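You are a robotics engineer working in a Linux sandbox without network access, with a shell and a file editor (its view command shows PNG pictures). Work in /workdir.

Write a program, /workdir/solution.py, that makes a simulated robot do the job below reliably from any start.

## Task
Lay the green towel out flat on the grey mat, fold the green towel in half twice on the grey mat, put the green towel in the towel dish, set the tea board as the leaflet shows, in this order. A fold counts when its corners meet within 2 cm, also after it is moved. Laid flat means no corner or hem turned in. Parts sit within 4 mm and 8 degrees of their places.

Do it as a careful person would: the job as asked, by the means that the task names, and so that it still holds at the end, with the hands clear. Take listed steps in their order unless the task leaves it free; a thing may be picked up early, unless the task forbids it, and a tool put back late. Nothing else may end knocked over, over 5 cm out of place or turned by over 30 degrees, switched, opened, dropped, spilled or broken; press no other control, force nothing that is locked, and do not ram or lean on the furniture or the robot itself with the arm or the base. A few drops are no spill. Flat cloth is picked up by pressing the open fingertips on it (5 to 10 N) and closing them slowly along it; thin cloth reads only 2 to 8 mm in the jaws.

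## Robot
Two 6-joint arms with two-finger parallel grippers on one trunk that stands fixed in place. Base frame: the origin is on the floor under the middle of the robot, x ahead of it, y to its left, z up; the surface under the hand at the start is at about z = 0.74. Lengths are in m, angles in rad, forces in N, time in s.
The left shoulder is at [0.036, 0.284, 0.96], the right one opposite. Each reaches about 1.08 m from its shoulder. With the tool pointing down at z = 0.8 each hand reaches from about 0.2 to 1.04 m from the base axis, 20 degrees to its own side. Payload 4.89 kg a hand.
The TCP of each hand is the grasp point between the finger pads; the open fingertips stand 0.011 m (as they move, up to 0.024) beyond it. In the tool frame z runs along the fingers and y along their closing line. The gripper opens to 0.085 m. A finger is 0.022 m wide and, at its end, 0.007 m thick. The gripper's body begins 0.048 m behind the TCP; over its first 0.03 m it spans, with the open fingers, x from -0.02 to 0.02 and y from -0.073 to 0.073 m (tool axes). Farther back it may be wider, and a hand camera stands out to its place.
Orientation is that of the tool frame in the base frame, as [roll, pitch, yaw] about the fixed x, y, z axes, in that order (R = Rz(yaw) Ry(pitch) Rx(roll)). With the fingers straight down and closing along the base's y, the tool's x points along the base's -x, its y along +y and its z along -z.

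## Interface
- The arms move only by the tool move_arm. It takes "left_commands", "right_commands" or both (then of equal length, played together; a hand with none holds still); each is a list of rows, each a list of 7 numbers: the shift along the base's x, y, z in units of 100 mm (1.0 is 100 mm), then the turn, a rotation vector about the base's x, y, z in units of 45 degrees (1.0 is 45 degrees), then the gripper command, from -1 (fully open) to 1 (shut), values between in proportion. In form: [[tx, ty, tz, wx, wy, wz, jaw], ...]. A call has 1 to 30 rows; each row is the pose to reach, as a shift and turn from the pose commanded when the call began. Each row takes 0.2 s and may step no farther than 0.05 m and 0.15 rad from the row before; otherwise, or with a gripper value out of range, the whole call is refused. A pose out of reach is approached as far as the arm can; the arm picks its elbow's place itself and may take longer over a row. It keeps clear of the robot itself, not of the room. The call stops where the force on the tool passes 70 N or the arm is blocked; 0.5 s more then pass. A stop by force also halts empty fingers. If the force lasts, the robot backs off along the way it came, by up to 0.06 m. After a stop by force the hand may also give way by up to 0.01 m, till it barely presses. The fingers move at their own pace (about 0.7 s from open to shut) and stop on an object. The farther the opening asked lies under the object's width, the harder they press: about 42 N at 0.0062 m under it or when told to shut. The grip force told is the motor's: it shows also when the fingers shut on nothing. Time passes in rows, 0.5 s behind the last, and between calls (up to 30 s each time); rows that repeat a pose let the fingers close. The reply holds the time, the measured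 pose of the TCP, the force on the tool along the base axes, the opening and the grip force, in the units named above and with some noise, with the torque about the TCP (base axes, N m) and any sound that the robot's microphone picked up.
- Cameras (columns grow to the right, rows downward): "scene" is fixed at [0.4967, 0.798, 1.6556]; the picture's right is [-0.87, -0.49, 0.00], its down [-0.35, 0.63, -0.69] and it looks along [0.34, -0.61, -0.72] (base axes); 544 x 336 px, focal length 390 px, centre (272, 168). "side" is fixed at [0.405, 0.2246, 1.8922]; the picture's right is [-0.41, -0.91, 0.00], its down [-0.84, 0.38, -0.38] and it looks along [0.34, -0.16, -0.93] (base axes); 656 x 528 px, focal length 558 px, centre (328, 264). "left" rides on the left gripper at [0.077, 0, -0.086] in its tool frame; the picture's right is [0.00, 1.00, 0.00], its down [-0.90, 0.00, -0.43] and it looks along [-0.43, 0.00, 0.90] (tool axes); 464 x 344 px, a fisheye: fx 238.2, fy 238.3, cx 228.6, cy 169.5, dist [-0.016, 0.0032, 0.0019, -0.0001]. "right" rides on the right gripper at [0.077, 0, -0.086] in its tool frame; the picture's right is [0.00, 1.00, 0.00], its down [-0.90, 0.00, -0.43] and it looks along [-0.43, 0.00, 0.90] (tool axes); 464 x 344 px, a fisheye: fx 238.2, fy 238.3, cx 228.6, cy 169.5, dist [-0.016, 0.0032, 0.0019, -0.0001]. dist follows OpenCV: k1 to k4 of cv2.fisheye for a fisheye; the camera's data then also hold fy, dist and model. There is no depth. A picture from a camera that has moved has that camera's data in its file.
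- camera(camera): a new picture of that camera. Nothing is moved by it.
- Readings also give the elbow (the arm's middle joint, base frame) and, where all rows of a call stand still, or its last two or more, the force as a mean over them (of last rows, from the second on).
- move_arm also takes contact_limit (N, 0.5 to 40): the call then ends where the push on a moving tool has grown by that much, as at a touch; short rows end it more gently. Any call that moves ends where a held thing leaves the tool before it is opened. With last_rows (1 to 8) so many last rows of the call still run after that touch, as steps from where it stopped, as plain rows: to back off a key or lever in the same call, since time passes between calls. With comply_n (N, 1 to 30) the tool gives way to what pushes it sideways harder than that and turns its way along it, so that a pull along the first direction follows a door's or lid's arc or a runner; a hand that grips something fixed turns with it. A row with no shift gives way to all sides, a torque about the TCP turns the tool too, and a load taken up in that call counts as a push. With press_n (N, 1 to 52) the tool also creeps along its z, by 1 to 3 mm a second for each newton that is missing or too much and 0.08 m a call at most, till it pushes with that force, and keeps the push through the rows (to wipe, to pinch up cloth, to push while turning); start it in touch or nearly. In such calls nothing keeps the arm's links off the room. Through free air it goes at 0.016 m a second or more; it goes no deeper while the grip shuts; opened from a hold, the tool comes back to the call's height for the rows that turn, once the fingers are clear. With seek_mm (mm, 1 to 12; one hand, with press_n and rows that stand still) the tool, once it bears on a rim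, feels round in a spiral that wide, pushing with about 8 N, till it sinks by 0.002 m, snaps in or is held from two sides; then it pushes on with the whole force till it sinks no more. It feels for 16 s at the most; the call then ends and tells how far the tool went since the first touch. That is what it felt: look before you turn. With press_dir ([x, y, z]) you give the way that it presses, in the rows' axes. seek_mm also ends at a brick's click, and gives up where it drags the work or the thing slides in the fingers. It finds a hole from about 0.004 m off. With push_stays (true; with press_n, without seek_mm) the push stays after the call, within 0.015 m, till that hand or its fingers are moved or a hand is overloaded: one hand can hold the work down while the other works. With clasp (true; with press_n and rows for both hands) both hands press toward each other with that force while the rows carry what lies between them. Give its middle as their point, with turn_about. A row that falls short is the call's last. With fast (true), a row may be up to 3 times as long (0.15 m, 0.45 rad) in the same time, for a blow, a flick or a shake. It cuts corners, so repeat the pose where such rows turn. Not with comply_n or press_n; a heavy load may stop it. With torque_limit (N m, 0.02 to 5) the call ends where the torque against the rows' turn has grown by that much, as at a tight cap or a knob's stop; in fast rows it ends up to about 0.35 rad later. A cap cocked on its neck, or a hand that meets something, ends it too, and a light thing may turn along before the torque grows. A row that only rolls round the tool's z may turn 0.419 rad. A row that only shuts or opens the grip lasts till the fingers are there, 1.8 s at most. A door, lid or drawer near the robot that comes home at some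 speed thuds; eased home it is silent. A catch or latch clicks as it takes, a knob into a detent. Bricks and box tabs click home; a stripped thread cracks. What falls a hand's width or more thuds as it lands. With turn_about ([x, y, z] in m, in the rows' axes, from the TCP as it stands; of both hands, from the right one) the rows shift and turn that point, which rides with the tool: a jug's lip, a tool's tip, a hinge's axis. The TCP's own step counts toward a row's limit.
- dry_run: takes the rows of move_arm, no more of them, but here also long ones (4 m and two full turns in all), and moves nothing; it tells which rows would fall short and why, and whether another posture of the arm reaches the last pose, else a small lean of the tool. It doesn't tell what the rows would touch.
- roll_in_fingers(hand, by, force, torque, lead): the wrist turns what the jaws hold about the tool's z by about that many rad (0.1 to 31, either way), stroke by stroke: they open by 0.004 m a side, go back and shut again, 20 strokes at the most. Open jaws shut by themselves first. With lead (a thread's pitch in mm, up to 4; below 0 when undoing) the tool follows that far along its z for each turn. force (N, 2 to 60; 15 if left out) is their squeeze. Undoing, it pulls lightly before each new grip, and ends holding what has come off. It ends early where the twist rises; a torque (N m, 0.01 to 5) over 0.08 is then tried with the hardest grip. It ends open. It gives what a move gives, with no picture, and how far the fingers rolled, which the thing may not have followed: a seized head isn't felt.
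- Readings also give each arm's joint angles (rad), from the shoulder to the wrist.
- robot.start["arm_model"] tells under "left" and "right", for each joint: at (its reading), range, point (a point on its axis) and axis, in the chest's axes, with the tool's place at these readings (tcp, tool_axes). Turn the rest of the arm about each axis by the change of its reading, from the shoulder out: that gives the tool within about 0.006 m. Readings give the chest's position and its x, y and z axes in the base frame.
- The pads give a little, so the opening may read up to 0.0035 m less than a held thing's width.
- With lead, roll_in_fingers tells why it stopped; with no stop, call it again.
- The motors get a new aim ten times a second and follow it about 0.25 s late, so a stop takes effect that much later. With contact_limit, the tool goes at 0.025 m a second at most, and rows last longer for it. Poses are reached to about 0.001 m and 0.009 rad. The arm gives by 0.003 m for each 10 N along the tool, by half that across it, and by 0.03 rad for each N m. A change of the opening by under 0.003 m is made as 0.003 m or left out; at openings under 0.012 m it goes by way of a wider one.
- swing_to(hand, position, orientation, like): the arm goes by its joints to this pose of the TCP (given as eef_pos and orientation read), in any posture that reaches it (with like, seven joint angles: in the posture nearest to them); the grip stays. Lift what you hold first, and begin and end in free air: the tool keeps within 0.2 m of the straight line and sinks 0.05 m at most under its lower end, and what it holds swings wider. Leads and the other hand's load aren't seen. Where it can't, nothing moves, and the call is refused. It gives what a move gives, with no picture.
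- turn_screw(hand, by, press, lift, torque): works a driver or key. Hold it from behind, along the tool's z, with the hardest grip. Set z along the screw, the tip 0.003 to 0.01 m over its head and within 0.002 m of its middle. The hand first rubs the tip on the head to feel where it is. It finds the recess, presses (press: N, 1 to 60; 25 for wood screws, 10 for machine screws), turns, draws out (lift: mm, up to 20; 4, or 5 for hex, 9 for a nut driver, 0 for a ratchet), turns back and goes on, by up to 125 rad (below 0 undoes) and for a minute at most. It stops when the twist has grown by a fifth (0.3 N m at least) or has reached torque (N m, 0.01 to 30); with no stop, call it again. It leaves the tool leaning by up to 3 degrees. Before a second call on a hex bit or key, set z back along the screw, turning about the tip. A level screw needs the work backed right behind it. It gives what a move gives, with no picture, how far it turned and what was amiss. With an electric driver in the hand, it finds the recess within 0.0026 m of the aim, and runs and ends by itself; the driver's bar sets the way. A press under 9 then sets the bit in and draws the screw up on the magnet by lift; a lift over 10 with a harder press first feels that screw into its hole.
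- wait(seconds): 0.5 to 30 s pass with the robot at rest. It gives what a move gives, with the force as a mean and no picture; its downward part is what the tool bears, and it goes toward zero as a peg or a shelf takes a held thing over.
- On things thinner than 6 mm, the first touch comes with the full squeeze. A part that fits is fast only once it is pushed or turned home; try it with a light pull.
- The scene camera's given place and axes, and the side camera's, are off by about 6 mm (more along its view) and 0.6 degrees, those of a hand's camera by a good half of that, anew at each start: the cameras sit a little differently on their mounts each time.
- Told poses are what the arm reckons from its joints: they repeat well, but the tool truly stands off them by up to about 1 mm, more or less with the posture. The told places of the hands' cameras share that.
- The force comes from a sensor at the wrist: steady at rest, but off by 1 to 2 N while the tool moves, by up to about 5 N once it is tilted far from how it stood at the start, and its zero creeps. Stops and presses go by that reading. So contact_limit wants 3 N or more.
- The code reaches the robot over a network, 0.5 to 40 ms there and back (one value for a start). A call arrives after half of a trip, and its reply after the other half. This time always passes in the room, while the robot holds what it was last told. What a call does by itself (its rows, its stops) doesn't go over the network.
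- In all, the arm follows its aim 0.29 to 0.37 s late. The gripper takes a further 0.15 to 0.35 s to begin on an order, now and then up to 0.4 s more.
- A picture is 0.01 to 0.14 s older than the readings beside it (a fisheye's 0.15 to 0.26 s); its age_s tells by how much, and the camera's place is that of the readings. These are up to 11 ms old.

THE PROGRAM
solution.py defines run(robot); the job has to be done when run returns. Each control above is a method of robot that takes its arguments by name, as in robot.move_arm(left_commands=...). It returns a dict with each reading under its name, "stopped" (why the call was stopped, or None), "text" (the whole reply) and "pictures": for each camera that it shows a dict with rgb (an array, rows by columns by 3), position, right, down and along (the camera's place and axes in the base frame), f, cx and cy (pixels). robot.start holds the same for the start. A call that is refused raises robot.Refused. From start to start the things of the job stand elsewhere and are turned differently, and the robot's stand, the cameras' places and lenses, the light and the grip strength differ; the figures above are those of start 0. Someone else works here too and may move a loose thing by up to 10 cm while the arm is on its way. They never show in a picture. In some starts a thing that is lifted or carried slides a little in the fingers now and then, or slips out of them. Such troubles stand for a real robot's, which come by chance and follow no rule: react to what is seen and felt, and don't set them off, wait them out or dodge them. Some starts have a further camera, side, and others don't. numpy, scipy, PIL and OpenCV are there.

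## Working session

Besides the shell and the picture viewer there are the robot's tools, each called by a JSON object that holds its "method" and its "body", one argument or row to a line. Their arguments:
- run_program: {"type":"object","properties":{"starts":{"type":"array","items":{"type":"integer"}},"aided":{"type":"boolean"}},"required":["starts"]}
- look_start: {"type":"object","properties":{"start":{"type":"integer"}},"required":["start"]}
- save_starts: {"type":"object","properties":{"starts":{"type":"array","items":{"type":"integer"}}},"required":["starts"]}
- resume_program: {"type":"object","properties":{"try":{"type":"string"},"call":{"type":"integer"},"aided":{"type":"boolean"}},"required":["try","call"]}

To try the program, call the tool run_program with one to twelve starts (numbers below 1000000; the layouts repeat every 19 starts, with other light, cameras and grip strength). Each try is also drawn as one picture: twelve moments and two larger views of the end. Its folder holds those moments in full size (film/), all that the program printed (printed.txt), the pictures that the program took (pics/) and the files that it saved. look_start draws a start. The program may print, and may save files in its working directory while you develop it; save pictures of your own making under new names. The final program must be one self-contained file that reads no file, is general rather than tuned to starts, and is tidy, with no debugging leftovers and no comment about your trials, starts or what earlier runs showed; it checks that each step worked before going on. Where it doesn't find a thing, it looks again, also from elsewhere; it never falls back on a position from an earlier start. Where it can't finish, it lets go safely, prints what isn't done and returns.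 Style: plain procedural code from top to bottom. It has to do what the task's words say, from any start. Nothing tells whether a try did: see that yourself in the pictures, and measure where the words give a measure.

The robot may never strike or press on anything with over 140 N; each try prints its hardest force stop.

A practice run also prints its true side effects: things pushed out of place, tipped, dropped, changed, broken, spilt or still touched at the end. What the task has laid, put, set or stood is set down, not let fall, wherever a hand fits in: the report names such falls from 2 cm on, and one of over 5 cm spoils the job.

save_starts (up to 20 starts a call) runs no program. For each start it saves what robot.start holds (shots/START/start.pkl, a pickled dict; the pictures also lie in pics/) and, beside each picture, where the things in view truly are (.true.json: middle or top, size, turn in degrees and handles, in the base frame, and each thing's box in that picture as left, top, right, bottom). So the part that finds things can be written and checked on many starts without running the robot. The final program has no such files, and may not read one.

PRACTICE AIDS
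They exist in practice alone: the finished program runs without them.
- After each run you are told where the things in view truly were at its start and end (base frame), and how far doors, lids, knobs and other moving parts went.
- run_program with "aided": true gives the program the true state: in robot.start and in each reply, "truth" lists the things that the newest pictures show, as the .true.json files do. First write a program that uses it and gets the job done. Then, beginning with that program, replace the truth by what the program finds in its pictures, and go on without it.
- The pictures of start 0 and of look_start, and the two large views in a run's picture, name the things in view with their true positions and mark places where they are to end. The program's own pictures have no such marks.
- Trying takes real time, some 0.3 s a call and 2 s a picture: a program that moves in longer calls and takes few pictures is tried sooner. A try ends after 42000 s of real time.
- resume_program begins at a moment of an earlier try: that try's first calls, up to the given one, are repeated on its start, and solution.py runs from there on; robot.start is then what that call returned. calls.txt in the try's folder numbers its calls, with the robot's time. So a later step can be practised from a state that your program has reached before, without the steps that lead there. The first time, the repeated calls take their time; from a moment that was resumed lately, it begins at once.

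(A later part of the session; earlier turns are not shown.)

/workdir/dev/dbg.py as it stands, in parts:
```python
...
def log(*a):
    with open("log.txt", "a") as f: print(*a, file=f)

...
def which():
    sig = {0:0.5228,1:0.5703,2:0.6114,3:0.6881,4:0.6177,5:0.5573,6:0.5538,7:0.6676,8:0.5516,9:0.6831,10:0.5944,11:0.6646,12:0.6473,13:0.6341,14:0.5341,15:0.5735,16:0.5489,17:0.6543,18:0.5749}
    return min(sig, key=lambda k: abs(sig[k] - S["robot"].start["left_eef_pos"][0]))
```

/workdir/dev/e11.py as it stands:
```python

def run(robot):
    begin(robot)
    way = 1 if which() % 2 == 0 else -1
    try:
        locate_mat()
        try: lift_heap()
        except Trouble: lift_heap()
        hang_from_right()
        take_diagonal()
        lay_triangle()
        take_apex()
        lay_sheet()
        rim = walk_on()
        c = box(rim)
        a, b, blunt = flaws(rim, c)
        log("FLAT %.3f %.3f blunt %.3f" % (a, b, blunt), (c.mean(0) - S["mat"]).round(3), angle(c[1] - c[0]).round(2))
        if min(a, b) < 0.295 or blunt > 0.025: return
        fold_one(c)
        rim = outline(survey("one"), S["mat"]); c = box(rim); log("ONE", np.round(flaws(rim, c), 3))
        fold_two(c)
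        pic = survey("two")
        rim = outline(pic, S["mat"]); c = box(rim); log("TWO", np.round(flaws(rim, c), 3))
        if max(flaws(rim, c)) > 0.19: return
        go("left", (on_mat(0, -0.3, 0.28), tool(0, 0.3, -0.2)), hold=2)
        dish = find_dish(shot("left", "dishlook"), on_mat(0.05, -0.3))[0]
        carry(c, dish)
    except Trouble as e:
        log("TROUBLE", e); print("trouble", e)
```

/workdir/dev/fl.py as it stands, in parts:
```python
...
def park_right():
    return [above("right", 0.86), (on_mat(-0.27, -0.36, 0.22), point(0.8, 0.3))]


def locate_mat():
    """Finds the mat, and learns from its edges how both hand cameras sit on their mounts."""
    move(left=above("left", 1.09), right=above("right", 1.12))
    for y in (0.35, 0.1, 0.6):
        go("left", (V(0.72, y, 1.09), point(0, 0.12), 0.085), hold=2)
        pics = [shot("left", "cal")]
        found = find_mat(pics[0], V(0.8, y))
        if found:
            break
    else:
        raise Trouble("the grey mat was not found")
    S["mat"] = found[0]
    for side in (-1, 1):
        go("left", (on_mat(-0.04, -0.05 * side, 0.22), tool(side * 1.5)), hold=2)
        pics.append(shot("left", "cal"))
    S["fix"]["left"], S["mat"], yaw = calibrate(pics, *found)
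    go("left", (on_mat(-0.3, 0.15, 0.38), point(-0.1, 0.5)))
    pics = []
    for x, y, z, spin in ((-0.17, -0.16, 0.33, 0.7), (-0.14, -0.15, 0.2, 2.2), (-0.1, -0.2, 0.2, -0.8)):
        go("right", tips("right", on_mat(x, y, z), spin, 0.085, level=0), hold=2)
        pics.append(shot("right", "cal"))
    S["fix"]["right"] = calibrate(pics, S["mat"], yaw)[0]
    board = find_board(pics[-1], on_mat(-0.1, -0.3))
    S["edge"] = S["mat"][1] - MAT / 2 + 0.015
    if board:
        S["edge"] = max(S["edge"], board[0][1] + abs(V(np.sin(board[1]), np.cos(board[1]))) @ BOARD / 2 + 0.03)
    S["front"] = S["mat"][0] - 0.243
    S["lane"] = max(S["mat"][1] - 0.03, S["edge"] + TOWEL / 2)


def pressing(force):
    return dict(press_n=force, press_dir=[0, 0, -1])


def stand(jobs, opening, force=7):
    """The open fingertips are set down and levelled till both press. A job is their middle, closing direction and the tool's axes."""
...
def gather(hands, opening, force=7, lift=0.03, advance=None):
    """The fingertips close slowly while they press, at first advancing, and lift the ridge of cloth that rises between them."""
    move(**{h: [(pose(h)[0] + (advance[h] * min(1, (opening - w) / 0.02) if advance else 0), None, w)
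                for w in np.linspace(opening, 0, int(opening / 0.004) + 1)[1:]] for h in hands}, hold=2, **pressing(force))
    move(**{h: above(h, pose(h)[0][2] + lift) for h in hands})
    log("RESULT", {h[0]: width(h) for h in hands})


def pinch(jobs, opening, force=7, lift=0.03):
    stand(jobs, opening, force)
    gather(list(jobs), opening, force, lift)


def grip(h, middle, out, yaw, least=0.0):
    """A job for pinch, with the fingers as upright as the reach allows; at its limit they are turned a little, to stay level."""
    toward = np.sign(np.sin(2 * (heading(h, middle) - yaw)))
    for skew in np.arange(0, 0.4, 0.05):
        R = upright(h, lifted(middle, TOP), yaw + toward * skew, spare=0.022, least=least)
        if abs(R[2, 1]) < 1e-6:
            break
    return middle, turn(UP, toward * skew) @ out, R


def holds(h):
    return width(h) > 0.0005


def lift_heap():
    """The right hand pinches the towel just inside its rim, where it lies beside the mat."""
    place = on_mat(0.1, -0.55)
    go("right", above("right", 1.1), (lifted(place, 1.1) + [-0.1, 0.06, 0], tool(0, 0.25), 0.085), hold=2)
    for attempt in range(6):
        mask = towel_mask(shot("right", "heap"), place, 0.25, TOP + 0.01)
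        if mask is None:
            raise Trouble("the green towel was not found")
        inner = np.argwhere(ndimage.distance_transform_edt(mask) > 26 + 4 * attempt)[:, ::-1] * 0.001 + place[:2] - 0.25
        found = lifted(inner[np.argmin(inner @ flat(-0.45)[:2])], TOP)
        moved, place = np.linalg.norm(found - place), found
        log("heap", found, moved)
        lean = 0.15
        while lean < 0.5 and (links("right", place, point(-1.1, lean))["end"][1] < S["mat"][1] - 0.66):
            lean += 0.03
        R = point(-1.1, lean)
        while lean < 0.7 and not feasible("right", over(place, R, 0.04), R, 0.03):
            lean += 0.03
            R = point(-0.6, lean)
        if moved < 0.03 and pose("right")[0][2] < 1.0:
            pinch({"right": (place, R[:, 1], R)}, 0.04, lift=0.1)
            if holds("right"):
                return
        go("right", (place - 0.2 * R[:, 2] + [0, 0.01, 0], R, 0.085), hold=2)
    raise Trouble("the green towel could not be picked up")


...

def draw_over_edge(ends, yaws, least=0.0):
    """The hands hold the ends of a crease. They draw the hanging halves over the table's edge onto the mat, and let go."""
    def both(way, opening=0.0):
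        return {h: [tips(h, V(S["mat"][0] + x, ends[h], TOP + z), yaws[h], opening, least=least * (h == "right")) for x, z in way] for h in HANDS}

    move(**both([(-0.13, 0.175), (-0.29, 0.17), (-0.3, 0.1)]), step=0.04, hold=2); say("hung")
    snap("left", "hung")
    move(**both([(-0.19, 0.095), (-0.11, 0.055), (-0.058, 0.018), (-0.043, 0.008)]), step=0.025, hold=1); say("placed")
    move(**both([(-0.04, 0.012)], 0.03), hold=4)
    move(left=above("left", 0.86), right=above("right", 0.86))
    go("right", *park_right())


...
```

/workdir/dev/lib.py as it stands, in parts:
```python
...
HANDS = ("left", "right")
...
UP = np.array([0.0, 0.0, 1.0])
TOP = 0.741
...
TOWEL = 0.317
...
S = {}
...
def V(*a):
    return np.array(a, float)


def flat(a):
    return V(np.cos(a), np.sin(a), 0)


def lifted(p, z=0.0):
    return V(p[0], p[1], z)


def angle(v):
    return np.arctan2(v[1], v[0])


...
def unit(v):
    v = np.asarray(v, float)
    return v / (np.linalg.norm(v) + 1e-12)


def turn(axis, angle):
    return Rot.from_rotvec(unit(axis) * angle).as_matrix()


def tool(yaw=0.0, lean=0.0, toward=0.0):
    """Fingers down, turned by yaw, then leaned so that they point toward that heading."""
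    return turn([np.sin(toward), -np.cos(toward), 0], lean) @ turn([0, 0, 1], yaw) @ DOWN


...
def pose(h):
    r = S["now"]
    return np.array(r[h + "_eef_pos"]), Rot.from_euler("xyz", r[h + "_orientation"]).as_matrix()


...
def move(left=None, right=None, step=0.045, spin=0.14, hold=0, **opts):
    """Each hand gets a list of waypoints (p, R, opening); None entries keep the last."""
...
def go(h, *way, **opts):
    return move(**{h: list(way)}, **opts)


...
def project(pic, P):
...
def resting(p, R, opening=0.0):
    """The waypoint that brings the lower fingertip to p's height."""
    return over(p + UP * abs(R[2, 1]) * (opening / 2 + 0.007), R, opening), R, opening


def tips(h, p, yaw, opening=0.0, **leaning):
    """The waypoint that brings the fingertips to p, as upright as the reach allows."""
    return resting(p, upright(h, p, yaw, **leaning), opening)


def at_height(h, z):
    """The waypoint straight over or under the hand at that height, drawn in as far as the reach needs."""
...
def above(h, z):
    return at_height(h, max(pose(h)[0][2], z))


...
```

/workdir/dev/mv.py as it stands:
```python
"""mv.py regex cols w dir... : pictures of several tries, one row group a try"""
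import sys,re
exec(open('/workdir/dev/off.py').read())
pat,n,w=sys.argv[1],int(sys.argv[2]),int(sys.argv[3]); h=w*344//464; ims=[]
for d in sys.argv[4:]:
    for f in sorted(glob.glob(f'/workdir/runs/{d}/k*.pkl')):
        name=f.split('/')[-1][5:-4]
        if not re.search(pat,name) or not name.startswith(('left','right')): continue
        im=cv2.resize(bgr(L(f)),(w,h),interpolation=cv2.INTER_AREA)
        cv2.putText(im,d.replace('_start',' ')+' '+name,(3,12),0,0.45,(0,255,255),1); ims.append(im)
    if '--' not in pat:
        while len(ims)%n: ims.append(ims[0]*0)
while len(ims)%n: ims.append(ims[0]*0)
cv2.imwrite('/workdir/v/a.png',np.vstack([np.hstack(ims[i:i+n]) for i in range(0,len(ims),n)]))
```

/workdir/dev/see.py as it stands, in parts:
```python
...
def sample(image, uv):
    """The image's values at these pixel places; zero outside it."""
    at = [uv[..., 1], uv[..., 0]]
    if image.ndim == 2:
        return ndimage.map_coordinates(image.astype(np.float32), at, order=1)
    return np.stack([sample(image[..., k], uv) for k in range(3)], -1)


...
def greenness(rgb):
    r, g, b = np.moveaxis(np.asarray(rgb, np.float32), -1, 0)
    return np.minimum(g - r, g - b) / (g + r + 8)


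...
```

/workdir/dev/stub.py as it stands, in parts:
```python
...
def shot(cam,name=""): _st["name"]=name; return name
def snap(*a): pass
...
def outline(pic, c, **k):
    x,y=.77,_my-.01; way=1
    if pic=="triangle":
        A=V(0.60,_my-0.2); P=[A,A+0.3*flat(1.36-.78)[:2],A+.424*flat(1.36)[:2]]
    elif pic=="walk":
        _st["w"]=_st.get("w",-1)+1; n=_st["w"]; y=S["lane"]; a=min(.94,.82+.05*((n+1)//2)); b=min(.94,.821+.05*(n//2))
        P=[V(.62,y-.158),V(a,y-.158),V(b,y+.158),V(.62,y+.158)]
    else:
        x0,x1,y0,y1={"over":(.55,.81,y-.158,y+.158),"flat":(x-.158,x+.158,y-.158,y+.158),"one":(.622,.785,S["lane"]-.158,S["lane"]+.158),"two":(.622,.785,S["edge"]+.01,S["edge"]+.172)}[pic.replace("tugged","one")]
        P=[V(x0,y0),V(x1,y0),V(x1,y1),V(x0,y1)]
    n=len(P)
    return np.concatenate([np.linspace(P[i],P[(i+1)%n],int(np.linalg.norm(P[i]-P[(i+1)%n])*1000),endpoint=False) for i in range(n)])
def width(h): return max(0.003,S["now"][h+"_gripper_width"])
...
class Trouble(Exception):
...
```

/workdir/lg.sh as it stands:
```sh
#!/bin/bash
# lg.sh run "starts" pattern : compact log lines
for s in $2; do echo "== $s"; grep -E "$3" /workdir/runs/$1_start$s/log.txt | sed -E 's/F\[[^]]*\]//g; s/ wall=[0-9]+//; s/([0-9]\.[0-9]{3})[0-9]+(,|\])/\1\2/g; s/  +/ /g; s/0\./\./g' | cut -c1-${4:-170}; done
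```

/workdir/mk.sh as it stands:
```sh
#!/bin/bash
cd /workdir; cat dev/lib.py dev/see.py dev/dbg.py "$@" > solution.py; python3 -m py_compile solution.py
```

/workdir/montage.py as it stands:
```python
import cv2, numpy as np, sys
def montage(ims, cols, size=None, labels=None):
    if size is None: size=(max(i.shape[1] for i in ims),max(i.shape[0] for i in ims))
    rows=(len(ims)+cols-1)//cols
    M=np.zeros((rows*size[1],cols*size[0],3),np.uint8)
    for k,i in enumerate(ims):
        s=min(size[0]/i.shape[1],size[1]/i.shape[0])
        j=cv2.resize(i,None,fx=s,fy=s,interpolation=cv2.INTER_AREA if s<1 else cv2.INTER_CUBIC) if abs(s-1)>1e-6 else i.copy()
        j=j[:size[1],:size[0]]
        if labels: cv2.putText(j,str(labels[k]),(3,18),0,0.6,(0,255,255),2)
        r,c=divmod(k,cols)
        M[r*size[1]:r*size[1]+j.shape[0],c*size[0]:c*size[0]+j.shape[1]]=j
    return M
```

```bash
cd /workdir && cat dev/off.py; ls runs/056*/ | head -40
```

```text
import sys, pickle, glob, json
sys.path.insert(0,'/workdir'); sys.path.insert(0,'/workdir/dev')
from lib import *
from montage import montage
class FR: pass
def load_start(i):
    r=FR(); r.start=pickle.load(open(f'/workdir/shots/{i}/start.pkl','rb')); begin(r); return r.start
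def tri(obs):
    A=np.zeros((3,3)); b=np.zeros(3)
    for pic,uv in obs:
        d=rays(pic,uv); M=np.eye(3)-np.outer(d,d); A+=M; b+=M@pic['position']
    return np.linalg.solve(A,b)
def L(f): return pickle.load(open(f,'rb'))
def bgr(p): return np.ascontiguousarray(p['rgb'][...,::-1])
def T(p,name): return [t for t in (p.get('truth') or []) if t['name']==name]
def topview(p,x0,x1,y0,y1,res=0.001,z=0.742):
    X,Y=np.meshgrid(np.arange(x1,x0,-res),np.arange(y1,y0,-res),indexing='ij')
    uv=project(p,np.stack([X,Y,np.full_like(X,z)],-1)).astype(np.float32)
    return cv2.remap(bgr(p),uv[...,0],uv[...,1],cv2.INTER_CUBIC)
def marked(p):
    im=bgr(p).copy()
    for t in T(p,'green towel'):
        for c in t['own_corners']: cv2.circle(im,tuple(project(p,c).astype(int)),4,(0,0,255),1)
    return im
def top(p,my,res=0.001):
    q=dict(p); q['rgb']=marked(p)[...,::-1]
    return topview(q,0.56,1.08,my-0.26,my+0.26,res)
MY={i:0.37 for i in range(19)}; MY.update({6:.27,8:.27,7:.47,12:.47,9:.42,17:.42,16:.32})
log=lambda *a:print(*a)
exec(open('/workdir/dev/see.py').read())
def show(p,my,res=0.0014,half=0.28,z=0.742,cx=0.81):
    """top view (x up, y left) with outline, vertices (yellow) and true corners (red)"""
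    im=topview(p,cx-half,cx+half,my-half,my+half,res,z)
    px=lambda q:(int(round((my+half-q[1])/res)),int(round((cx+half-q[0])/res)))
    try:
        rim=outline(p,(cx,my),z)
        for v in vertices(rim):
            cv2.circle(im,px(v['p']),2,(0,255,255),-1); cv2.putText(im,'%d'%np.degrees(v['angle']),px(v['p']+[.005,-.005,0]),0,0.35,(0,255,255),1)
        cv2.putText(im,'%.3f'%(cv2.contourArea(rim.astype(np.float32))/0.09),(3,im.shape[0]-6),0,0.5,(255,255,255),1)
    except Exception as e: print(e)
    for t in T(p,'green towel'):
        for c in t['own_corners']: cv2.circle(im,px(c),4,(0,0,255) if c[2]<0.752 else (255,0,255),1)
    return im
def crop(p,size=300):
    im=marked(p); t=T(p,'green towel')
    if t:
        uv=project(p,np.array(t[0]['own_corners'])); c=(uv.min(0)+uv.max(0))/2; h=max(60,(uv.max(0)-uv.min(0)).max()*0.7); k=size/2/h
        im=cv2.warpAffine(im,np.array([[k,0,size/2-c[0]*k],[0,k,size/2-c[1]*k]]),(size,size),flags=cv2.INTER_CUBIC)
    return im
def K(run,s,name): return [L(f) for f in sorted(glob.glob(f'/workdir/runs/{run}_start{s}/k*{name}.pkl'))]
calls.txt
film
film.png
k001_left_one.pkl
k002_left_first.pkl
k003_left_lifted.pkl
k004_right_lifted.pkl
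k005_left_hung.pkl
k006_left_tail.pkl
k007_left_placed.pkl
k008_left_two.pkl
k009_left_lifted.pkl
k010_right_lifted.pkl
log.txt
pics
printed.txt
solution.py
```

```bash
cd /workdir && python3 - <<'E'
import re
txt=open('v/layouts.txt').read().split('== ')[1:]
MY={i:0.37 for i in range(19)}; MY.update({6:.27,8:.27,7:.47,12:.47,9:.42,17:.42,16:.32})
for b in txt:
    i=int(b.split()[0]); out=[]
    for l in b.split('\n')[1:]:
        m=re.match(r'\s+(.*?) \((\S+), (\S+), \S+\)\s+(\[.*\])?\s*(\S+)?',l)
        if m and m[1] not in('grey mat','towel dish','green towel'):
            out.append('%s %.2f,%.2f%s'%(m[1].split()[-1][:3] if 'teapot'!=m[1].split()[-1] else 'pot',float(m[2]),float(m[3])-MY[i],'/'+m[5][:-2] if m[1] in('tea board','clay teapot') else ''))
    print(i,MY[i],' '.join(out).replace('0.','.'))
E
ls dev/old; rm -f v/a.png; python3 dev/mv.py 'first|lifted|hung|tail|placed|two' 5 380 056_start16; ls runs | grep 056; cat runs/056*/log.txt | cut -c1-220 | grep -v share
```

```text
0 0.37 pot .76,-.53/-94 cup .64,-.63 cup .64,-.55 cup .65,-.48 boa .64,-.35/92 str .72,-.66 lid .78,-.63
1 0.37 pot .73,-.47/-88 cup .62,-.64 cup .64,-.44 cup .65,-.56 boa .67,-.26/94 str .71,-.63 lid .78,-.63
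2 0.37 pot .71,-.53/-95 cup .62,-.65 cup .63,-.56 cup .64,-.49 boa .67,-.34/-100 str .71,-.63 lid .78,-.64
3 0.37 pot .71,-.52/-102 cup .62,-.54 cup .62,-.47 cup .64,-.64 boa .67,-.33/-86 str .72,-.65 lid .80,-.65
4 0.37 pot .70,-.53/-89 cup .62,-.67 cup .62,-.56 cup .67,-.43 boa .68,-.25/-179 str .70,-.64 lid .78,-.65
5 0.37 pot .73,-.51/94 cup .62,-.56 cup .65,-.64 cup .65,-.49 boa .68,-.34/-82 str .73,-.67 lid .78,-.61
6 0.27 pot .74,-.54/-26 cup .62,-.60 cup .63,-.66 cup .63,-.47 boa .67,-.32/-106 str .72,-.65 lid .79,-.63
7 0.47 pot .74,-.52/-70 cup .62,-.57 cup .64,-.66 cup .65,-.46 boa .66,-.31/-98 str .71,-.64 lid .77,-.64
8 0.27 pot .70,-.50/-98 cup .61,-.55 cup .61,-.47 cup .62,-.65 boa .65,-.31/97 str .68,-.64 lid .79,-.63
9 0.42 pot .71,-.51/-94 cup .61,-.48 cup .62,-.58 cup .63,-.67 boa .67,-.34/-86 str .78,-.54 lid .77,-.63
10 0.37 pot .73,-.54/-84 cup .60,-.57 cup .63,-.63 cup .64,-.49 boa .68,-.35/-94 str .71,-.65 lid .78,-.63
11 0.37 pot .70,-.52/91 cup .60,-.55 cup .62,-.48 cup .62,-.63 boa .68,-.35/-91 str .73,-.62 lid .81,-.64
12 0.47 pot .73,-.52/-96 cup .62,-.49 cup .63,-.64 cup .65,-.57 boa .67,-.36/-93 str .72,-.64 lid .79,-.66
13 0.37 pot .72,-.52/-89 cup .64,-.65 cup .64,-.51 cup .64,-.58 boa .66,-.32/-90 str .70,-.66 lid .80,-.65
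14 0.37 pot .73,-.50/-97 cup .61,-.46 cup .62,-.56 cup .62,-.63 boa .68,-.32/-90 str .72,-.62 lid .79,-.65
15 0.37 pot .72,-.52/-86 cup .64,-.56 cup .64,-.49 cup .66,-.63 boa .67,-.34/-87 str .74,-.64 lid .80,-.64
16 0.32 pot .72,-.50/-94 cup .62,-.55 cup .63,-.65 cup .64,-.47 boa .69,-.32/-93 str .70,-.64 lid .81,-.65
17 0.42 pot .71,-.52/-86 cup .58,-.66 cup .62,-.49 cup .64,-.58 boa .67,-.33/103 str .71,-.65 lid .78,-.61
18 0.37 pot .73,-.53/-91 cup .63,-.48 cup .64,-.56 cup .65,-.64 boa .67,-.34/-83 str .72,-.66 lid .78,-.64
cl.py
dbg.py
e1.py
e10.py
e15.py
e16.py
e17.py
e18.py
e2.py
e20.py
e3.py
e4.py
e5.py
e6.py
e7.py
e8.py
e9.py
f3.py
fd.py
fl_033.py
fl_037.py
px.py
see_old.py
056_start0
start 0
   towel one open 0.51 own [[0.638, 0.177, 0.742], [0.626, 0.493, 0.742], [0.626, 0.499, 0.745], [0.628, 0.184, 0.742]] top 0.762 spread 0.322 k1
flicker t=259.1 wall=19 stopped in row 5 (right hand): the held thing left the tool; | l [0.8086, 0.3164, 0.9019] F[0.5, -0.2, 0.8] w=0.0851 | r [0.6362, 0.2, 0.7594] F[-0.2, -0.3, 1.3] w=0.0627
RESULT {'r': 0.0029}
   towel first open 0.46 own [[0.635, 0.196, 0.748], [0.626, 0.493, 0.742], [0.621, 0.49, 0.744], [0.639, 0.2, 0.764]] top 0.773 spread 0.297 k2
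RESULT {'l': 0.0026}
   towel lifted open 0.44 own [[0.635, 0.196, 0.748], [0.627, 0.493, 0.742], [0.623, 0.489, 0.744], [0.638, 0.2, 0.764]] top 0.778 spread 0.297 k3
   towel lifted open 0.44 own [[0.635, 0.196, 0.748], [0.627, 0.493, 0.742], [0.623, 0.489, 0.744], [0.638, 0.2, 0.764]] top 0.778 spread 0.297 k4
   towel hung open 0.09 own [[0.63, 0.126, 1.072], [0.675, 0.126, 0.782], [0.611, 0.137, 0.819], [0.634, 0.13, 1.089]] top 1.099 spread 0.310 k5
   towel tail open 0.28 own [[0.631, 0.321, 0.876], [0.693, 0.183, 0.742], [0.616, 0.232, 0.742], [0.634, 0.325, 0.893]] top 0.904 spread 0.216 k6
TAIL [[0.691 0.186 0.   ]
 [0.772 0.219 0.   ]]
   towel placed open 0.26 own [[0.668, 0.19, 0.749], [0.697, 0.18, 0.743], [0.616, 0.232, 0.742], [0.67, 0.194, 0.765]] top 0.783 spread 0.096 k7
   towel two open 0.27 own [[0.661, 0.191, 0.742], [0.696, 0.18, 0.743], [0.615, 0.232, 0.742], [0.669, 0.185, 0.744]] top 0.785 spread 0.096 k8
TWO [0.181 0.17  0.041]
flicker t=318.9 wall=202 stopped in row 4 (left hand): the held thing left the tool;  | l [0.6328, 0.3401, 0.7574] F[-0.1, -0.6, 0.9] w=0.0685 | r [0.6341, 0.2095, 0.7587] F[-1.4, -1.9, 4.5] w=0.0672
RESULT {'l': 0.0019, 'r': 0.0}
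   towel lifted open 0.24 own [[0.643, 0.217, 0.742], [0.696, 0.181, 0.744], [0.616, 0.257, 0.742], [0.643, 0.209, 0.742]] top 0.794 spread 0.110 k9
   towel lifted open 0.24 own [[0.643, 0.217, 0.742], [0.696, 0.181, 0.744], [0.616, 0.257, 0.742], [0.643, 0.209, 0.742]] top 0.794 spread 0.110 k10
TROUBLE the folded towel could not be pinchedTraceback (most recent call last):
  File "/workdir/dev/mv.py", line 14, in <module>
    cv2.imwrite('/workdir/v/a.png',np.vstack([np.hstack(ims[i:i+n]) for i in range(0,len(ims),n)]))
                                   ~~~~~~~~~^^^^^^^^^^^^^^^^^^^^^^^^^^^^^^^^^^^^^^^^^^^^^^^^^^^^^^
    return _nx.concatenate(arrs, 0, dtype=dtype, casting=casting)
           ~~~~~~~~~~~~~~~^^^^^^^^^^^^^^^^^^^^^^^^^^^^^^^^^^^^^^^
ValueError: need at least one array to concatenate
```

```bash
cd /workdir && rm -f v/a.png; python3 dev/mv.py 'first|lifted|hung|tail|placed|two' 4 380 056_start0; ls runs/056_start0/film
```

```text
00_244s.png
01_244s.png
02_244s.png
03_259s.png
04_279s.png
05_279s.png
06_296s.png
07_296s.png
08_313s.png
09_333s.png
10_333s.png
11_334s.png
```

View /workdir/v/a.png

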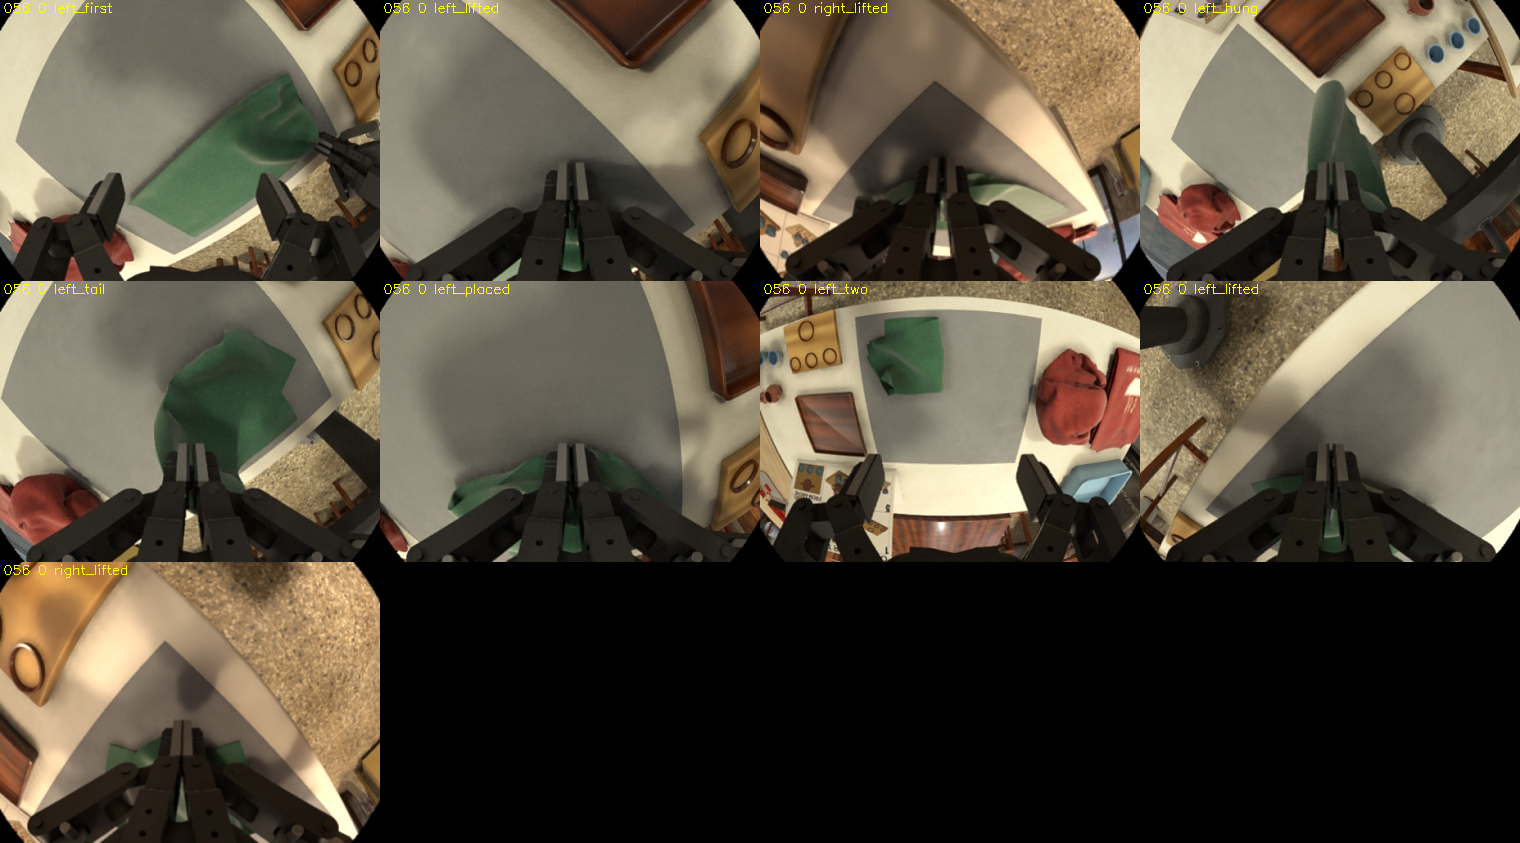

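```bash
cd /workdir; ./lg.sh 060 "3 4 5 12" 'hem -|hem \.|hem 0|towel (one|tugged|lifted|hung|two|carried|dish_placed|dish) ' 200 | sed 's/towel //; s/open [^ ]* own//; s/ k[0-9]*$//' | grep -v walk
```

```text
== 3
 hung  [[.526, .484, .698], [.51, .48, .697], [.521, .167, .705], [.531, .174, .709]] top .861 spread .317
 one  [[.628, .492, .742], [.626, .488, .746], [.629, .173, .743], [.632, .176, .742]] top .752 spread .319
 tugged  [[.627, .49, .742], [.627, .485, .746], [.629, .175, .743], [.632, .176, .742]] top .753 spread .315
 hem -.0004 .006
 tugged  [[.628, .487, .742], [.628, .482, .746], [.629, .178, .743], [.633, .178, .742]] top .759 spread .309
 hem .006 .0126
 tugged  [[.628, .484, .742], [.628, .479, .746], [.629, .181, .743], [.633, .181, .742]] top .764 spread .303
 hem .0126 .0188
 lifted  [[.632, .473, .742], [.631, .46, .747], [.628, .198, .743], [.631, .195, .742]] top .791 spread .278
 hung  [[.492, .169, .699], [.481, .176, .71], [.518, .168, .711], [.495, .186, .703]] top .859 spread .038
 two  [[.624, .171, .746], [.63, .176, .75], [.641, .171, .743], [.631, .183, .745]] top .773 spread .017
 lifted  [[.63, .185, .762], [.634, .191, .765], [.638, .19, .773], [.638, .192, .763]] top .801 spread .014
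 lifted  [[.63, .185, .762], [.634, .191, .765], [.638, .19, .773], [.638, .192, .763]] top .801 spread .014
 carried  [[.942, -.035, .882], [.944, -.03, .887], [.947, -.033, .895], [.949, -.029, .886]] top .93 spread .014
 carried  [[.942, -.035, .882], [.944, -.03, .887], [.947, -.033, .895], [.949, -.029, .886]] top .93 spread .014
 dish_placed  [[.798, -.037, .755], [.802, -.031, .757], [.807, -.032, .765], [.806, -.03, .755]] top .794 spread .014
 dish_placed  [[.798, -.037, .755], [.802, -.031, .757], [.807, -.032, .765], [.806, -.03, .755]] top .794 spread .014
 dish  [[.799, -.044, .749], [.799, -.042, .763], [.811, -.045, .762], [.804, -.035, .749]] top .785 spread .018
== 4
 hung  [[.514, .515, .699], [.509, .203, .703], [.498, .197, .708], [.515, .512, .692]] top .859 spread .319
 one  [[.625, .525, .744], [.628, .211, .742], [.631, .207, .744], [.622, .524, .746]] top .752 spread .318
 tugged  [[.626, .525, .745], [.628, .211, .742], [.63, .211, .744], [.623, .518, .745]] top .758 spread .314
 hem .001 .0012
 lifted  [[.625, .507, .746], [.621, .231, .742], [.628, .226, .744], [.62, .492, .743]] top .792 spread .281
 hung  [[.519, .24, .699], [.541, .237, .702], [.539, .251, .697], [.518, .229, .721]] top .859 spread .039
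 two  [[.627, .237, .749], [.626, .236, .743], [.626, .245, .742], [.645, .227, .744]] top .765 spread .026
 lifted  [[.631, .238, .785], [.639, .238, .765], [.634, .242, .767], [.642, .246, .777]] top .797 spread .022
 lifted  [[.631, .238, .784], [.639, .238, .765], [.634, .242, .767], [.643, .246, .777]] top .797 spread .021
 carried  [[.944, -.046, .901], [.957, -.042, .886], [.952, -.038, .887], [.956, -.036, .9]] top .933 spread .020
 carried  [[.944, -.046, .901], [.957, -.042, .886], [.952, -.038, .887], [.956, -.036, .9]] top .933 spread .020
 dish_placed  [[.809, -.047, .778], [.816, -.048, .758], [.812, -.043, .76], [.82, -.039, .77]] top .793 spread .021
 dish_placed  [[.809, -.047, .777], [.816, -.048, .758], [.812, -.043, .76], [.82, -.039, .77]] top .793 spread .020
 dish  [[.81, -.055, .769], [.809, -.053, .754], [.808, -.044, .756], [.818, -.054, .759]] top .776 spread .017
== 5
 hung  [[.523, .49, .698], [.508, .182, .71], [.508, .173, .704], [.52, .487, .698]] top .859 spread .317
 one  [[.625, .5, .742], [.63, .188, .751], [.63, .183, .754], [.624, .496, .743]] top .754 spread .317
 tugged  [[.625, .497, .742], [.63, .188, .751], [.63, .185, .754], [.625, .492, .743]] top .754 spread .312
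 hem -.0002 .0054
 tugged  [[.625, .497, .742], [.631, .19, .752], [.63, .189, .755], [.625, .491, .743]] top .756 spread .308
 hem .0054 .0058
 lifted  [[.628, .481, .742], [.629, .207, .751], [.628, .206, .754], [.63, .473, .744]] top .791 spread .275
 hung  [[.52, .191, .697], [.53, .197, .703], [.528, .189, .707], [.515, .197, .706]] top .861 spread .015
 two  [[.625, .192, .744], [.628, .194, .742], [.64, .189, .742], [.63, .193, .746]] top .772 spread .015
 lifted  [[.635, .211, .758], [.637, .209, .756], [.64, .208, .766], [.634, .208, .766]] top .799 spread .010
 lifted  [[.635, .211, .758], [.637, .209, .756], [.64, .208, .766], [.634, .208, .766]] top .799 spread .010
 carried  [[.956, -.029, .879], [.958, -.029, .878], [.957, -.033, .888], [.952, -.033, .885]] top .933 spread .011
 carried  [[.956, -.029, .879], [.958, -.029, .878], [.957, -.033, .888], [.952, -.033, .885]] top .933 spread .011
 dish_placed  [[.813, -.036, .75], [.815, -.037, .749], [.817, -.038, .759], [.811, -.038, .758]] top .794 spread .010
 dish_placed  [[.813, -.036, .75], [.815, -.037, .749], [.817, -.038, .759], [.811, -.038, .758]] top .794 spread .010
 dish  [[.806, -.042, .747], [.816, -.042, .745], [.816, -.044, .756], [.804, -.047, .756]] top .779 spread .017
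== 12
 hung  [[.51, .584, .7], [.519, .588, .698], [.527, .273, .703], [.529, .269, .718]] top .857 spread .320
 one  [[.625, .589, .743], [.628, .592, .742], [.635, .276, .743], [.639, .273, .744]] top .759 spread .319
 tugged  [[.625, .586, .743], [.628, .592, .742], [.636, .277, .743], [.638, .275, .744]] top .757 spread .317
 hem .001 .001
 lifted  [[.636, .578, .744], [.632, .585, .742], [.626, .296, .744], [.631, .298, .745]] top .789 spread .289
 hung  [[.48, .304, .698], [.497, .292, .696], [.526, .272, .71], [.529, .305, .698]] top .857 spread .057
 two  [[.622, .298, .744], [.624, .29, .742], [.647, .268, .742], [.63, .302, .742]] top .766 spread .039
 lifted  [[.64, .296, .773], [.642, .296, .78], [.643, .296, .77], [.632, .302, .744]] top .795 spread .038
 lifted  [[.64, .296, .773], [.642, .296, .78], [.643, .296, .77], [.632, .302, .744]] top .795 spread .038
 carried  [[.95, .058, .89], [.948, .056, .896], [.953, .058, .888], [.941, .163, .8]] top .925 spread .144
 carried  [[.95, .058, .89], [.948, .056, .896], [.953, .058, .888], [.941, .163, .8]] top .925 spread .144
 dish_placed  [[.813, .059, .767], [.815, .059, .774], [.815, .058, .764], [.866, .147, .745]] top .786 spread .106
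 dish_placed  [[.813, .059, .767], [.815, .059, .774], [.815, .058, .764], [.866, .147, .745]] top .786 spread .106
 dish  [[.805, .059, .763], [.806, .053, .762], [.814, .048, .753], [.866, .147, .745]] top .778 spread .113
```

```bash
cd /workdir
for d in runs/03[2-8]_start* runs/060_start*; do python3 - $d <<'E'
import sys,re
t=open(sys.argv[1]+'/log.txt').read()
if 'heap' not in t: sys.exit()
h=t.split('TIP')[0]
sh=re.findall(r'share r (\S+) F(\S+) rise(\S+) z(\S+)',h); res=re.findall(r"RESULT \{'r': (\S+)\}",h)
print(sys.argv[1][5:].replace('_start','/'),'|'.join('%s,%s,%s'%(s[0],s[2],s[3][2:]) for s in sh[-1:]),','.join(r[4:] or '0' for r in res),'FELL' if 'fell' in t else '',end=' ; ')
E
done; echo; grep -h -B12 "fell" runs/060_start1/log.txt runs/060_start13/log.txt | cut -c1-200 | grep -v calib
```

```text
032/19 0.36,-0.6,7431   ; 032/21 0.60,1.9,7448   ; 032/22 0.34,0.5,7427   ; 032/23 -0.49,1.2,7438   ; 032/24 -0.51,0.4,7444   ; 032/25 -0.28,1.5,7434   ; 032/26 0.07,0.0,7433   ; 032/27 -0.04,1.2,7435   ; 032/28 -0.29,1.0,7448   ; 032/31 -0.23,0.0,7435   ; 032/35 0.35,0.0,7457   ; 034/0 -0.39,-0.4,7429   ; 034/1 0.34,1.8,7435   ; 034/10 -0.03,0.0,7448   ; 034/11 -0.06,1.2,7437   ; 034/16 0.30,0.0,7459   ; 034/2 0.43,2.0,7437   ; 034/3 0.08,1.0,7435   ; 034/4 -0.54,1.2,7435   ; 034/5 -0.53,1.2,7439   ; 034/6 0.21,1.8,7444   ; 034/7 0.21,0.4,7436   ; 034/9 -0.38,1.2,7439   ; 037/0 0.06,0.4,7431   ; 037/1 0.05,1.9,7434   ; 037/13 0.16,1.3,7445   ; 037/16 0.10,-0.4,7454   ; 037/2 -0.09,1.7,7440   ; 037/3 -0.30,0.0,7432   ; 037/4 -0.49,1.1,7435   ; 037/6 -0.03,1.3,7444   ; 037/7 -0.53,0.4,7435   ; 037/9 0.51,0.0,7437   ; 038/0 0.08,0.0,7430   ; 038/1 -0.30,1.5,7434   ; 038/13 -0.29,1.2,7445   ; 038/16 -0.20,-1.2,7456   ; 038/2 -0.19,1.4,7441   ; 038/3 -0.07,0.5,7434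   ; 038/4 -0.52,1.3,7433   ; 038/6 0.00,1.8,7436   ; 038/7 -0.16,0.6,7436   ; 038/9 0.15,0.8,7439   ; 060/1 -0.40,1.8,7433 13 FELL ; 060/12 -0.26,-0.9,7432 0,24  ; 060/13 -0.47,1.0,7438 11 FELL ; 060/3 0.04,0.4,7433 23  ; 060/4 -0.35,0.5,7437 36  ; 060/5 0.14,1.2,7437 24  ; 060/6 -0.25,1.2,7432 24  ; 060/7 -0.19,1.7,7431 16  ; 060/8 0.28,2.2,7439 32  ; 060/9 0.42,1.2,7441 23  ; 
heap [ 0.85777795 -0.17058545  0.741     ] 0.052952809179494846
   towel heap open 0.28 own [[0.973, -0.142, 0.741], [1.008, -0.274, 0.741], [0.902, -0.201, 0.791], [0.902, -0.085, 0.741]] top 0.805 spread 0.217 k8
heap [ 0.86777795 -0.15958545  0.741     ] 0.01486606874731852
   share r -1.38 F7.0 rise0.0 z0.7441 lean0.15
   share r -1.32 F7.0 rise0.6 z0.7439 lean0.15
   share r -1.10 F5.9 rise1.2 z0.7434 lean0.16
   share r -0.40 F6.8 rise1.8 z0.7433 lean0.15
RESULT {'r': 0.0013}
flicker t=58.4 wall=124 stopped in row 8 (right hand): the held thing left the tool; | l [0.5092, 0.5193, 1.1212] F[0.1, -1.2, -0.2] w=0.0851 | r [0.8496, -0.1408, 1.0867] F[1.0, 0.8, -1.3] w=0.0
   towel hang open 0.3 own [[0.875, -0.124, 0.741], [0.938, -0.267, 0.741], [0.858, -0.119, 0.741], [0.84, -0.119, 0.742]] top 0.795 spread 0.178 k9
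   towel hang open 0.3 own [[0.875, -0.124, 0.741], [0.938, -0.267, 0.741], [0.858, -0.119, 0.741], [0.84, -0.119, 0.742]] top 0.795 spread 0.178 k10
   towel hang open 0.3 own [[0.875, -0.124, 0.741], [0.938, -0.267, 0.741], [0.858, -0.119, 0.741], [0.84, -0.119, 0.742]] top 0.795 spread 0.178 k11
TROUBLE the towel fell
--
   towel heap open 0.26 own [[0.963, -0.148, 0.741], [0.989, -0.276, 0.741], [0.889, -0.207, 0.781], [0.885, -0.114, 0.741]] top 0.803 spread 0.193 k7
heap [ 0.8455933  -0.17630038  0.741     ] 0.06407027391856544
   towel heap open 0.26 own [[0.963, -0.148, 0.741], [0.989, -0.276, 0.741], [0.889, -0.207, 0.781], [0.885, -0.114, 0.741]] top 0.803 spread 0.193 k8
heap [ 0.8435933  -0.18430038  0.741     ] 0.00824621125123533
   share r -1.30 F8.1 rise0.0 z0.7442 lean0.24
   share r -0.68 F6.9 rise0.6 z0.7437 lean0.24
   share r -0.47 F6.8 rise1.0 z0.7438 lean0.24
RESULT {'r': 0.0011}
flicker t=54.2 wall=112 stopped in row 11 (right hand): the held thing left the tool | l [0.5094, 0.5208, 1.1203] F[-0.6, 1.3, 0.3] w=0.0851 | r [0.8193, -0.1267, 1.1397] F[1.8, 1.0, 0.1] w=0.0
   towel hang open 0.24 own [[0.854, -0.194, 0.741], [0.919, -0.186, 0.741], [0.732, -0.16, 0.741], [0.904, -0.09, 0.741]] top 0.826 spread 0.189 k9
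   towel hang open 0.24 own [[0.854, -0.194, 0.741], [0.919, -0.186, 0.741], [0.732, -0.16, 0.741], [0.904, -0.09, 0.741]] top 0.826 spread 0.189 k10
   towel hang open 0.24 own [[0.854, -0.194, 0.741], [0.919, -0.186, 0.741], [0.732, -0.16, 0.741], [0.904, -0.09, 0.741]] top 0.826 spread 0.189 k11
TROUBLE the towel fell
```

```bash
cd /workdir && cp dev/fl.py dev/old/fl_060.py && mv dev/f2.py dev/old/f2.py && python3 - <<'E'
s=open('dev/fl.py').read()
s=s[:s.index('def draw_over_edge')]
s=s.replace('> 26 + 4 * attempt','> 30 + 3 * attempt')
s=s.replace('''            if holds("right"):
                return
        go("right", (place - 0.2''','''            if width("right") > 0.0015:
                return
            go("right", at_height("right", TOP + 0.04), (None, None, 0.04), hold=3)
        go("right", (place - 0.2''')
s=s.replace('for attempt in range(6):\n        mask = towel_mask','for attempt in range(9):\n        mask = towel_mask')
s=s.replace('S["lane"] = max(S["mat"][1] - 0.03, S["edge"] + TOWEL / 2)','S["lane"] = max(min(S["mat"][1] - 0.03, 0.4), S["edge"] - 0.008 + TOWEL / 2)')
s=s.replace('''def grip(h, middle, out, yaw, least=0.0):''','''def grip(h, middle, out, yaw, least=0.0, spare=0.02):''').replace('np.arange(0, 0.4, 0.05)','np.arange(0, 0.55, 0.05)').replace('spare=0.022, least=least','spare=spare, least=least')
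open('dev/fl.py','w').write(s)
E
cat > dev/f5.py <<'E'
def fold_one(corners):
    """Both hands lift the towel by its middle line and lay it down doubled, with the crease toward the robot.

    The upper layer is then drawn back a little, so that a strip of the lower one can be pinched.
    """
    ends = {"right": (corners[0] + corners[1]) / 2, "left": (corners[2] + corners[3]) / 2}
    across = unit(ends["left"] - ends["right"])
    ahead = np.cross(across, UP)
    ends = {h: ends[h] + 0.016 * k * across for h, k in zip(HANDS, (-1, 1))}
    pinch({h: grip(h, ends[h], ahead, angle(-across)) for h in HANDS}, 0.04)
    if not all(map(holds, HANDS)):
        raise Trouble("the towel's middle line could not be pinched")
    half = np.linalg.norm(ends["left"] - ends["right"]) / 2

    def both(way, opening=0.0):
        return {h: [tips(h, V(S["mat"][0] + x, S["lane"] + k * half, TOP + z), -np.pi / 2, opening) for x, z in way]
                for h, k in zip(HANDS, (1, -1))}

    move(**both([(-0.03, 0.12), (0.0, 0.175), (0.035, 0.17)]), step=0.03, hold=4)
    snap("left", "hung")
    move(**both([(0.03, 0.152), (-0.065, 0.122), (-0.115, 0.075), (-0.16, 0.025), (-0.178, 0.008)]), step=0.025, hold=1)
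    snap("left", "placed")
    move(**both([(-0.178, 0.01)], 0.06), hold=4)
    move(**both([(-0.178, 0.003)], 0.06), step=0.004)
    move(left=(None,), right=(None,), hold=2, **pressing(5))
    snap("left", "pressed")
    move(**{h: (pose(h)[0] - [0.012, 0, 0],) for h in HANDS}, step=0.004, hold=1, **pressing(5))
    move(left=above("left", 0.86), right=above("right", 0.86))
    go("right", *park_right())


def fold_two(corners):
    """The hands pinch the middle of the crease and of the lower hem, and turn the hanging towel by a quarter.

    They draw it over the table's edge, which combs its layers together, back onto the mat.
    """
    across = unit(corners[3] + corners[2] - corners[1] - corners[0])
    ahead = np.cross(across, UP)
    hem = (corners[1] + corners[2]) / 2
    go("left", (lifted(hem, TOP + 0.04) - 0.02 * ahead, turn(UP, 0.6) @ tool(np.pi, 0.45, np.pi), 0.085), hold=2)
    snap("left", "margin")
    go("left", (pose("left")[0] + 0.05 * UP,), (lifted(hem, TOP + 0.1), tool(angle(ahead), -0.3, angle(ahead))), hold=2)
    hem = hem + ahead * hem_at(shot("left", "hem"), hem, ahead)
    ends = {"left": hem, "right": (corners[0] + corners[3]) / 2 + 0.011 * ahead}
    jobs = {"left": (hem, across, tool(angle(ahead), -0.5, angle(ahead))), "right": grip("right", ends["right"], across, angle(ahead), spare=0.014)}
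    stand(jobs, 0.04)
    snap("left", "stood")
    gather(HANDS, 0.04)
    snap("left", "lifted")
    if not all(map(holds, HANDS)):
        raise Trouble("the folded towel's middle line could not be pinched")
    half, middle = np.linalg.norm(ends["left"] - ends["right"]) / 2 - 0.001, (ends["left"] + ends["right"]) / 2

    def both(way, opening=0.0):
        return {"left": [resting(lifted(p, TOP + z) + half * flat(yaw), turn([0, 1, 0], tilt) @ tool(yaw, -0.5, yaw), opening) for p, z, yaw, tilt in way],
                "right": [tips("right", lifted(p, TOP + z) - half * flat(yaw), yaw, opening) for p, z, yaw, _ in way]}

    def at(*way):
        return [(V(S["mat"][0] + x, S["edge"] + 0.012 + half, 0), z, np.pi / 2, tilt) for x, z, tilt in way]

    goal = at((-0.13, 0, 0))[0][0]
    move(**both([(middle + (goal - middle) * t, 0.175, angle(ahead) * (1 - t) + np.pi / 2 * t, 0) for t in np.linspace(0, 1, 5)]), step=0.03, spin=0.1)
    move(**both(at((-0.29, 0.17, 0), (-0.3, 0.1, 0))), step=0.04, hold=2)
    snap("left", "hung")
    tilt = 0.45 * (which() % 2)
    move(**both(at((-0.19, 0.095, 0), (-0.115, 0.055, tilt / 2), (-0.065, 0.018, tilt), (-0.05, 0.008, tilt))), step=0.025, hold=1)
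    snap("left", "placed")
    move(**both(at((-0.047, 0.012, tilt)), 0.03), hold=4)
    move(left=above("left", 0.86), right=above("right", 0.86))
    go("right", *park_right())


def hem_at(pic, place, ahead):
    """How far ahead of that place the towel's outline ends."""
    steps = np.arange(-0.018, 0.018, 0.0002)
    points = lifted(place, TOP + 0.001) + np.linspace(-0.025, 0.025, 26)[:, None, None] * np.cross(UP, ahead) + steps[:, None] * ahead
    green = ndimage.gaussian_filter1d(greenness(sample(pic["rgb"], project(pic, points)).mean(0)), 2)
    at = steps[np.argmax(green < (np.median(green[:25]) + np.median(green[-25:])) / 2)]
    log("   hem", place.round(4), round(at, 4))
    return at


def carry(corners, dish):
    """Each hand straddles a near corner of the folded towel. They set its crease down at the dish's far side and lay it in."""
    across = unit(corners[3] - corners[0])
    ahead = np.cross(across, UP)
    sides = {"left": 1, "right": -1}
    inward = {h: unit(ahead - k * across) for h, k in sides.items()}
    ends = {"left": corners[3] + 0.028 * inward["left"], "right": corners[0] + 0.026 * inward["right"]}
    for h in ("right", "left"):
        stand({h: grip(h, ends[h], np.cross(UP, inward[h]), angle(inward[h]), spare=0.012)}, 0.084)
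        gather([h], 0.084, lift=0.004, advance={h: 0.005 * inward[h]})
        ends[h] = ends[h] + 0.005 * inward[h]
        if h == "right":
            go(h, resting(lifted(ends[h], TOP + 0.008), tool(angle(inward[h]), 0.25, np.pi / 2)))
    snap("left", "lifted")
    if not all(map(holds, HANDS)):
        raise Trouble("the folded towel could not be pinched")
    middle = (corners[0] + corners[3]) / 2 + 0.022 * ahead
    held = {h: turn(UP, -angle(ahead)) @ (ends[h] - middle) for h in HANDS}

    def both(way, opening=0.0):
        return {h: [tips(h, lifted(p, TOP + z) + held[h], -k * np.pi / 4, opening, level=0.3, least=0.2) for p, z in way] for h, k in sides.items()}

    def at(*way):
        return [(dish + [x, 0, 0], z) for x, z in way]

    move(**both([(middle + 0.06 * ahead, 0.1), (middle + 0.11 * ahead, 0.175)] + at((0.075, 0.175), (0.075, 0.14))), step=0.025, hold=2)
    snap("left", "carried")
    move(**both(at((0.065, 0.12), (0.01, 0.07), (-0.04, 0.022), (-0.06, 0.008))), step=0.018, hold=1)
    snap("left", "dish_placed")
    move(**{h: (None, None, 0.035) for h in HANDS}, hold=4)
    move(left=above("left", 0.86), right=above("right", 0.86))
    go("right", *park_right())
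    go("left", (lifted(dish, 0.94) + [-0.03, 0.04, 0], tool(0, 0.35, -0.3), 0.085), hold=2)
    snap("left", "dish")
E
sed -i 's/"one":(.622,.785/"one":(.607,.771/; s/"two":(.622,.785/"two":(.615,.778/' dev/stub.py; echo 'def hem_at(*a): return 0.0' >> dev/stub.py
./mk.sh dev/fl.py dev/f5.py dev/e11.py && python3 dev/fake.py 0 1 6 7 9 12 16
```

```text
0 ok 366 gap [-0.01, 160.0, 4.0, 3.0] spare {'left': [0.017, 170.0], 'right': [0.008, 9.0]}
1 ok 369 gap [-0.024, 160.0, 4.0, 3.0] spare {'left': [0.017, 170.0], 'right': [0.007, 21.0]}
6 ok 367 gap [-0.01, 160.0, 4.0, 3.0] spare {'left': [0.011, 104.0], 'right': [0.017, 9.0]}
7 ok 367 gap [-0.01, 160.0, 4.0, 3.0] spare {'left': [0.017, 170.0], 'right': [0.001, 10.0]}
9 ok 367 gap [-0.01, 160.0, 4.0, 3.0] spare {'left': [0.018, 171.0], 'right': [0.005, 21.0]}
12 ok 367 gap [-0.01, 160.0, 4.0, 3.0] spare {'left': [0.017, 170.0], 'right': [0.003, 10.0]}
16 ok 368 gap [-0.01, 160.0, 4.0, 3.0] spare {'left': [0.017, 170.0], 'right': [0.007, 9.0]}
```

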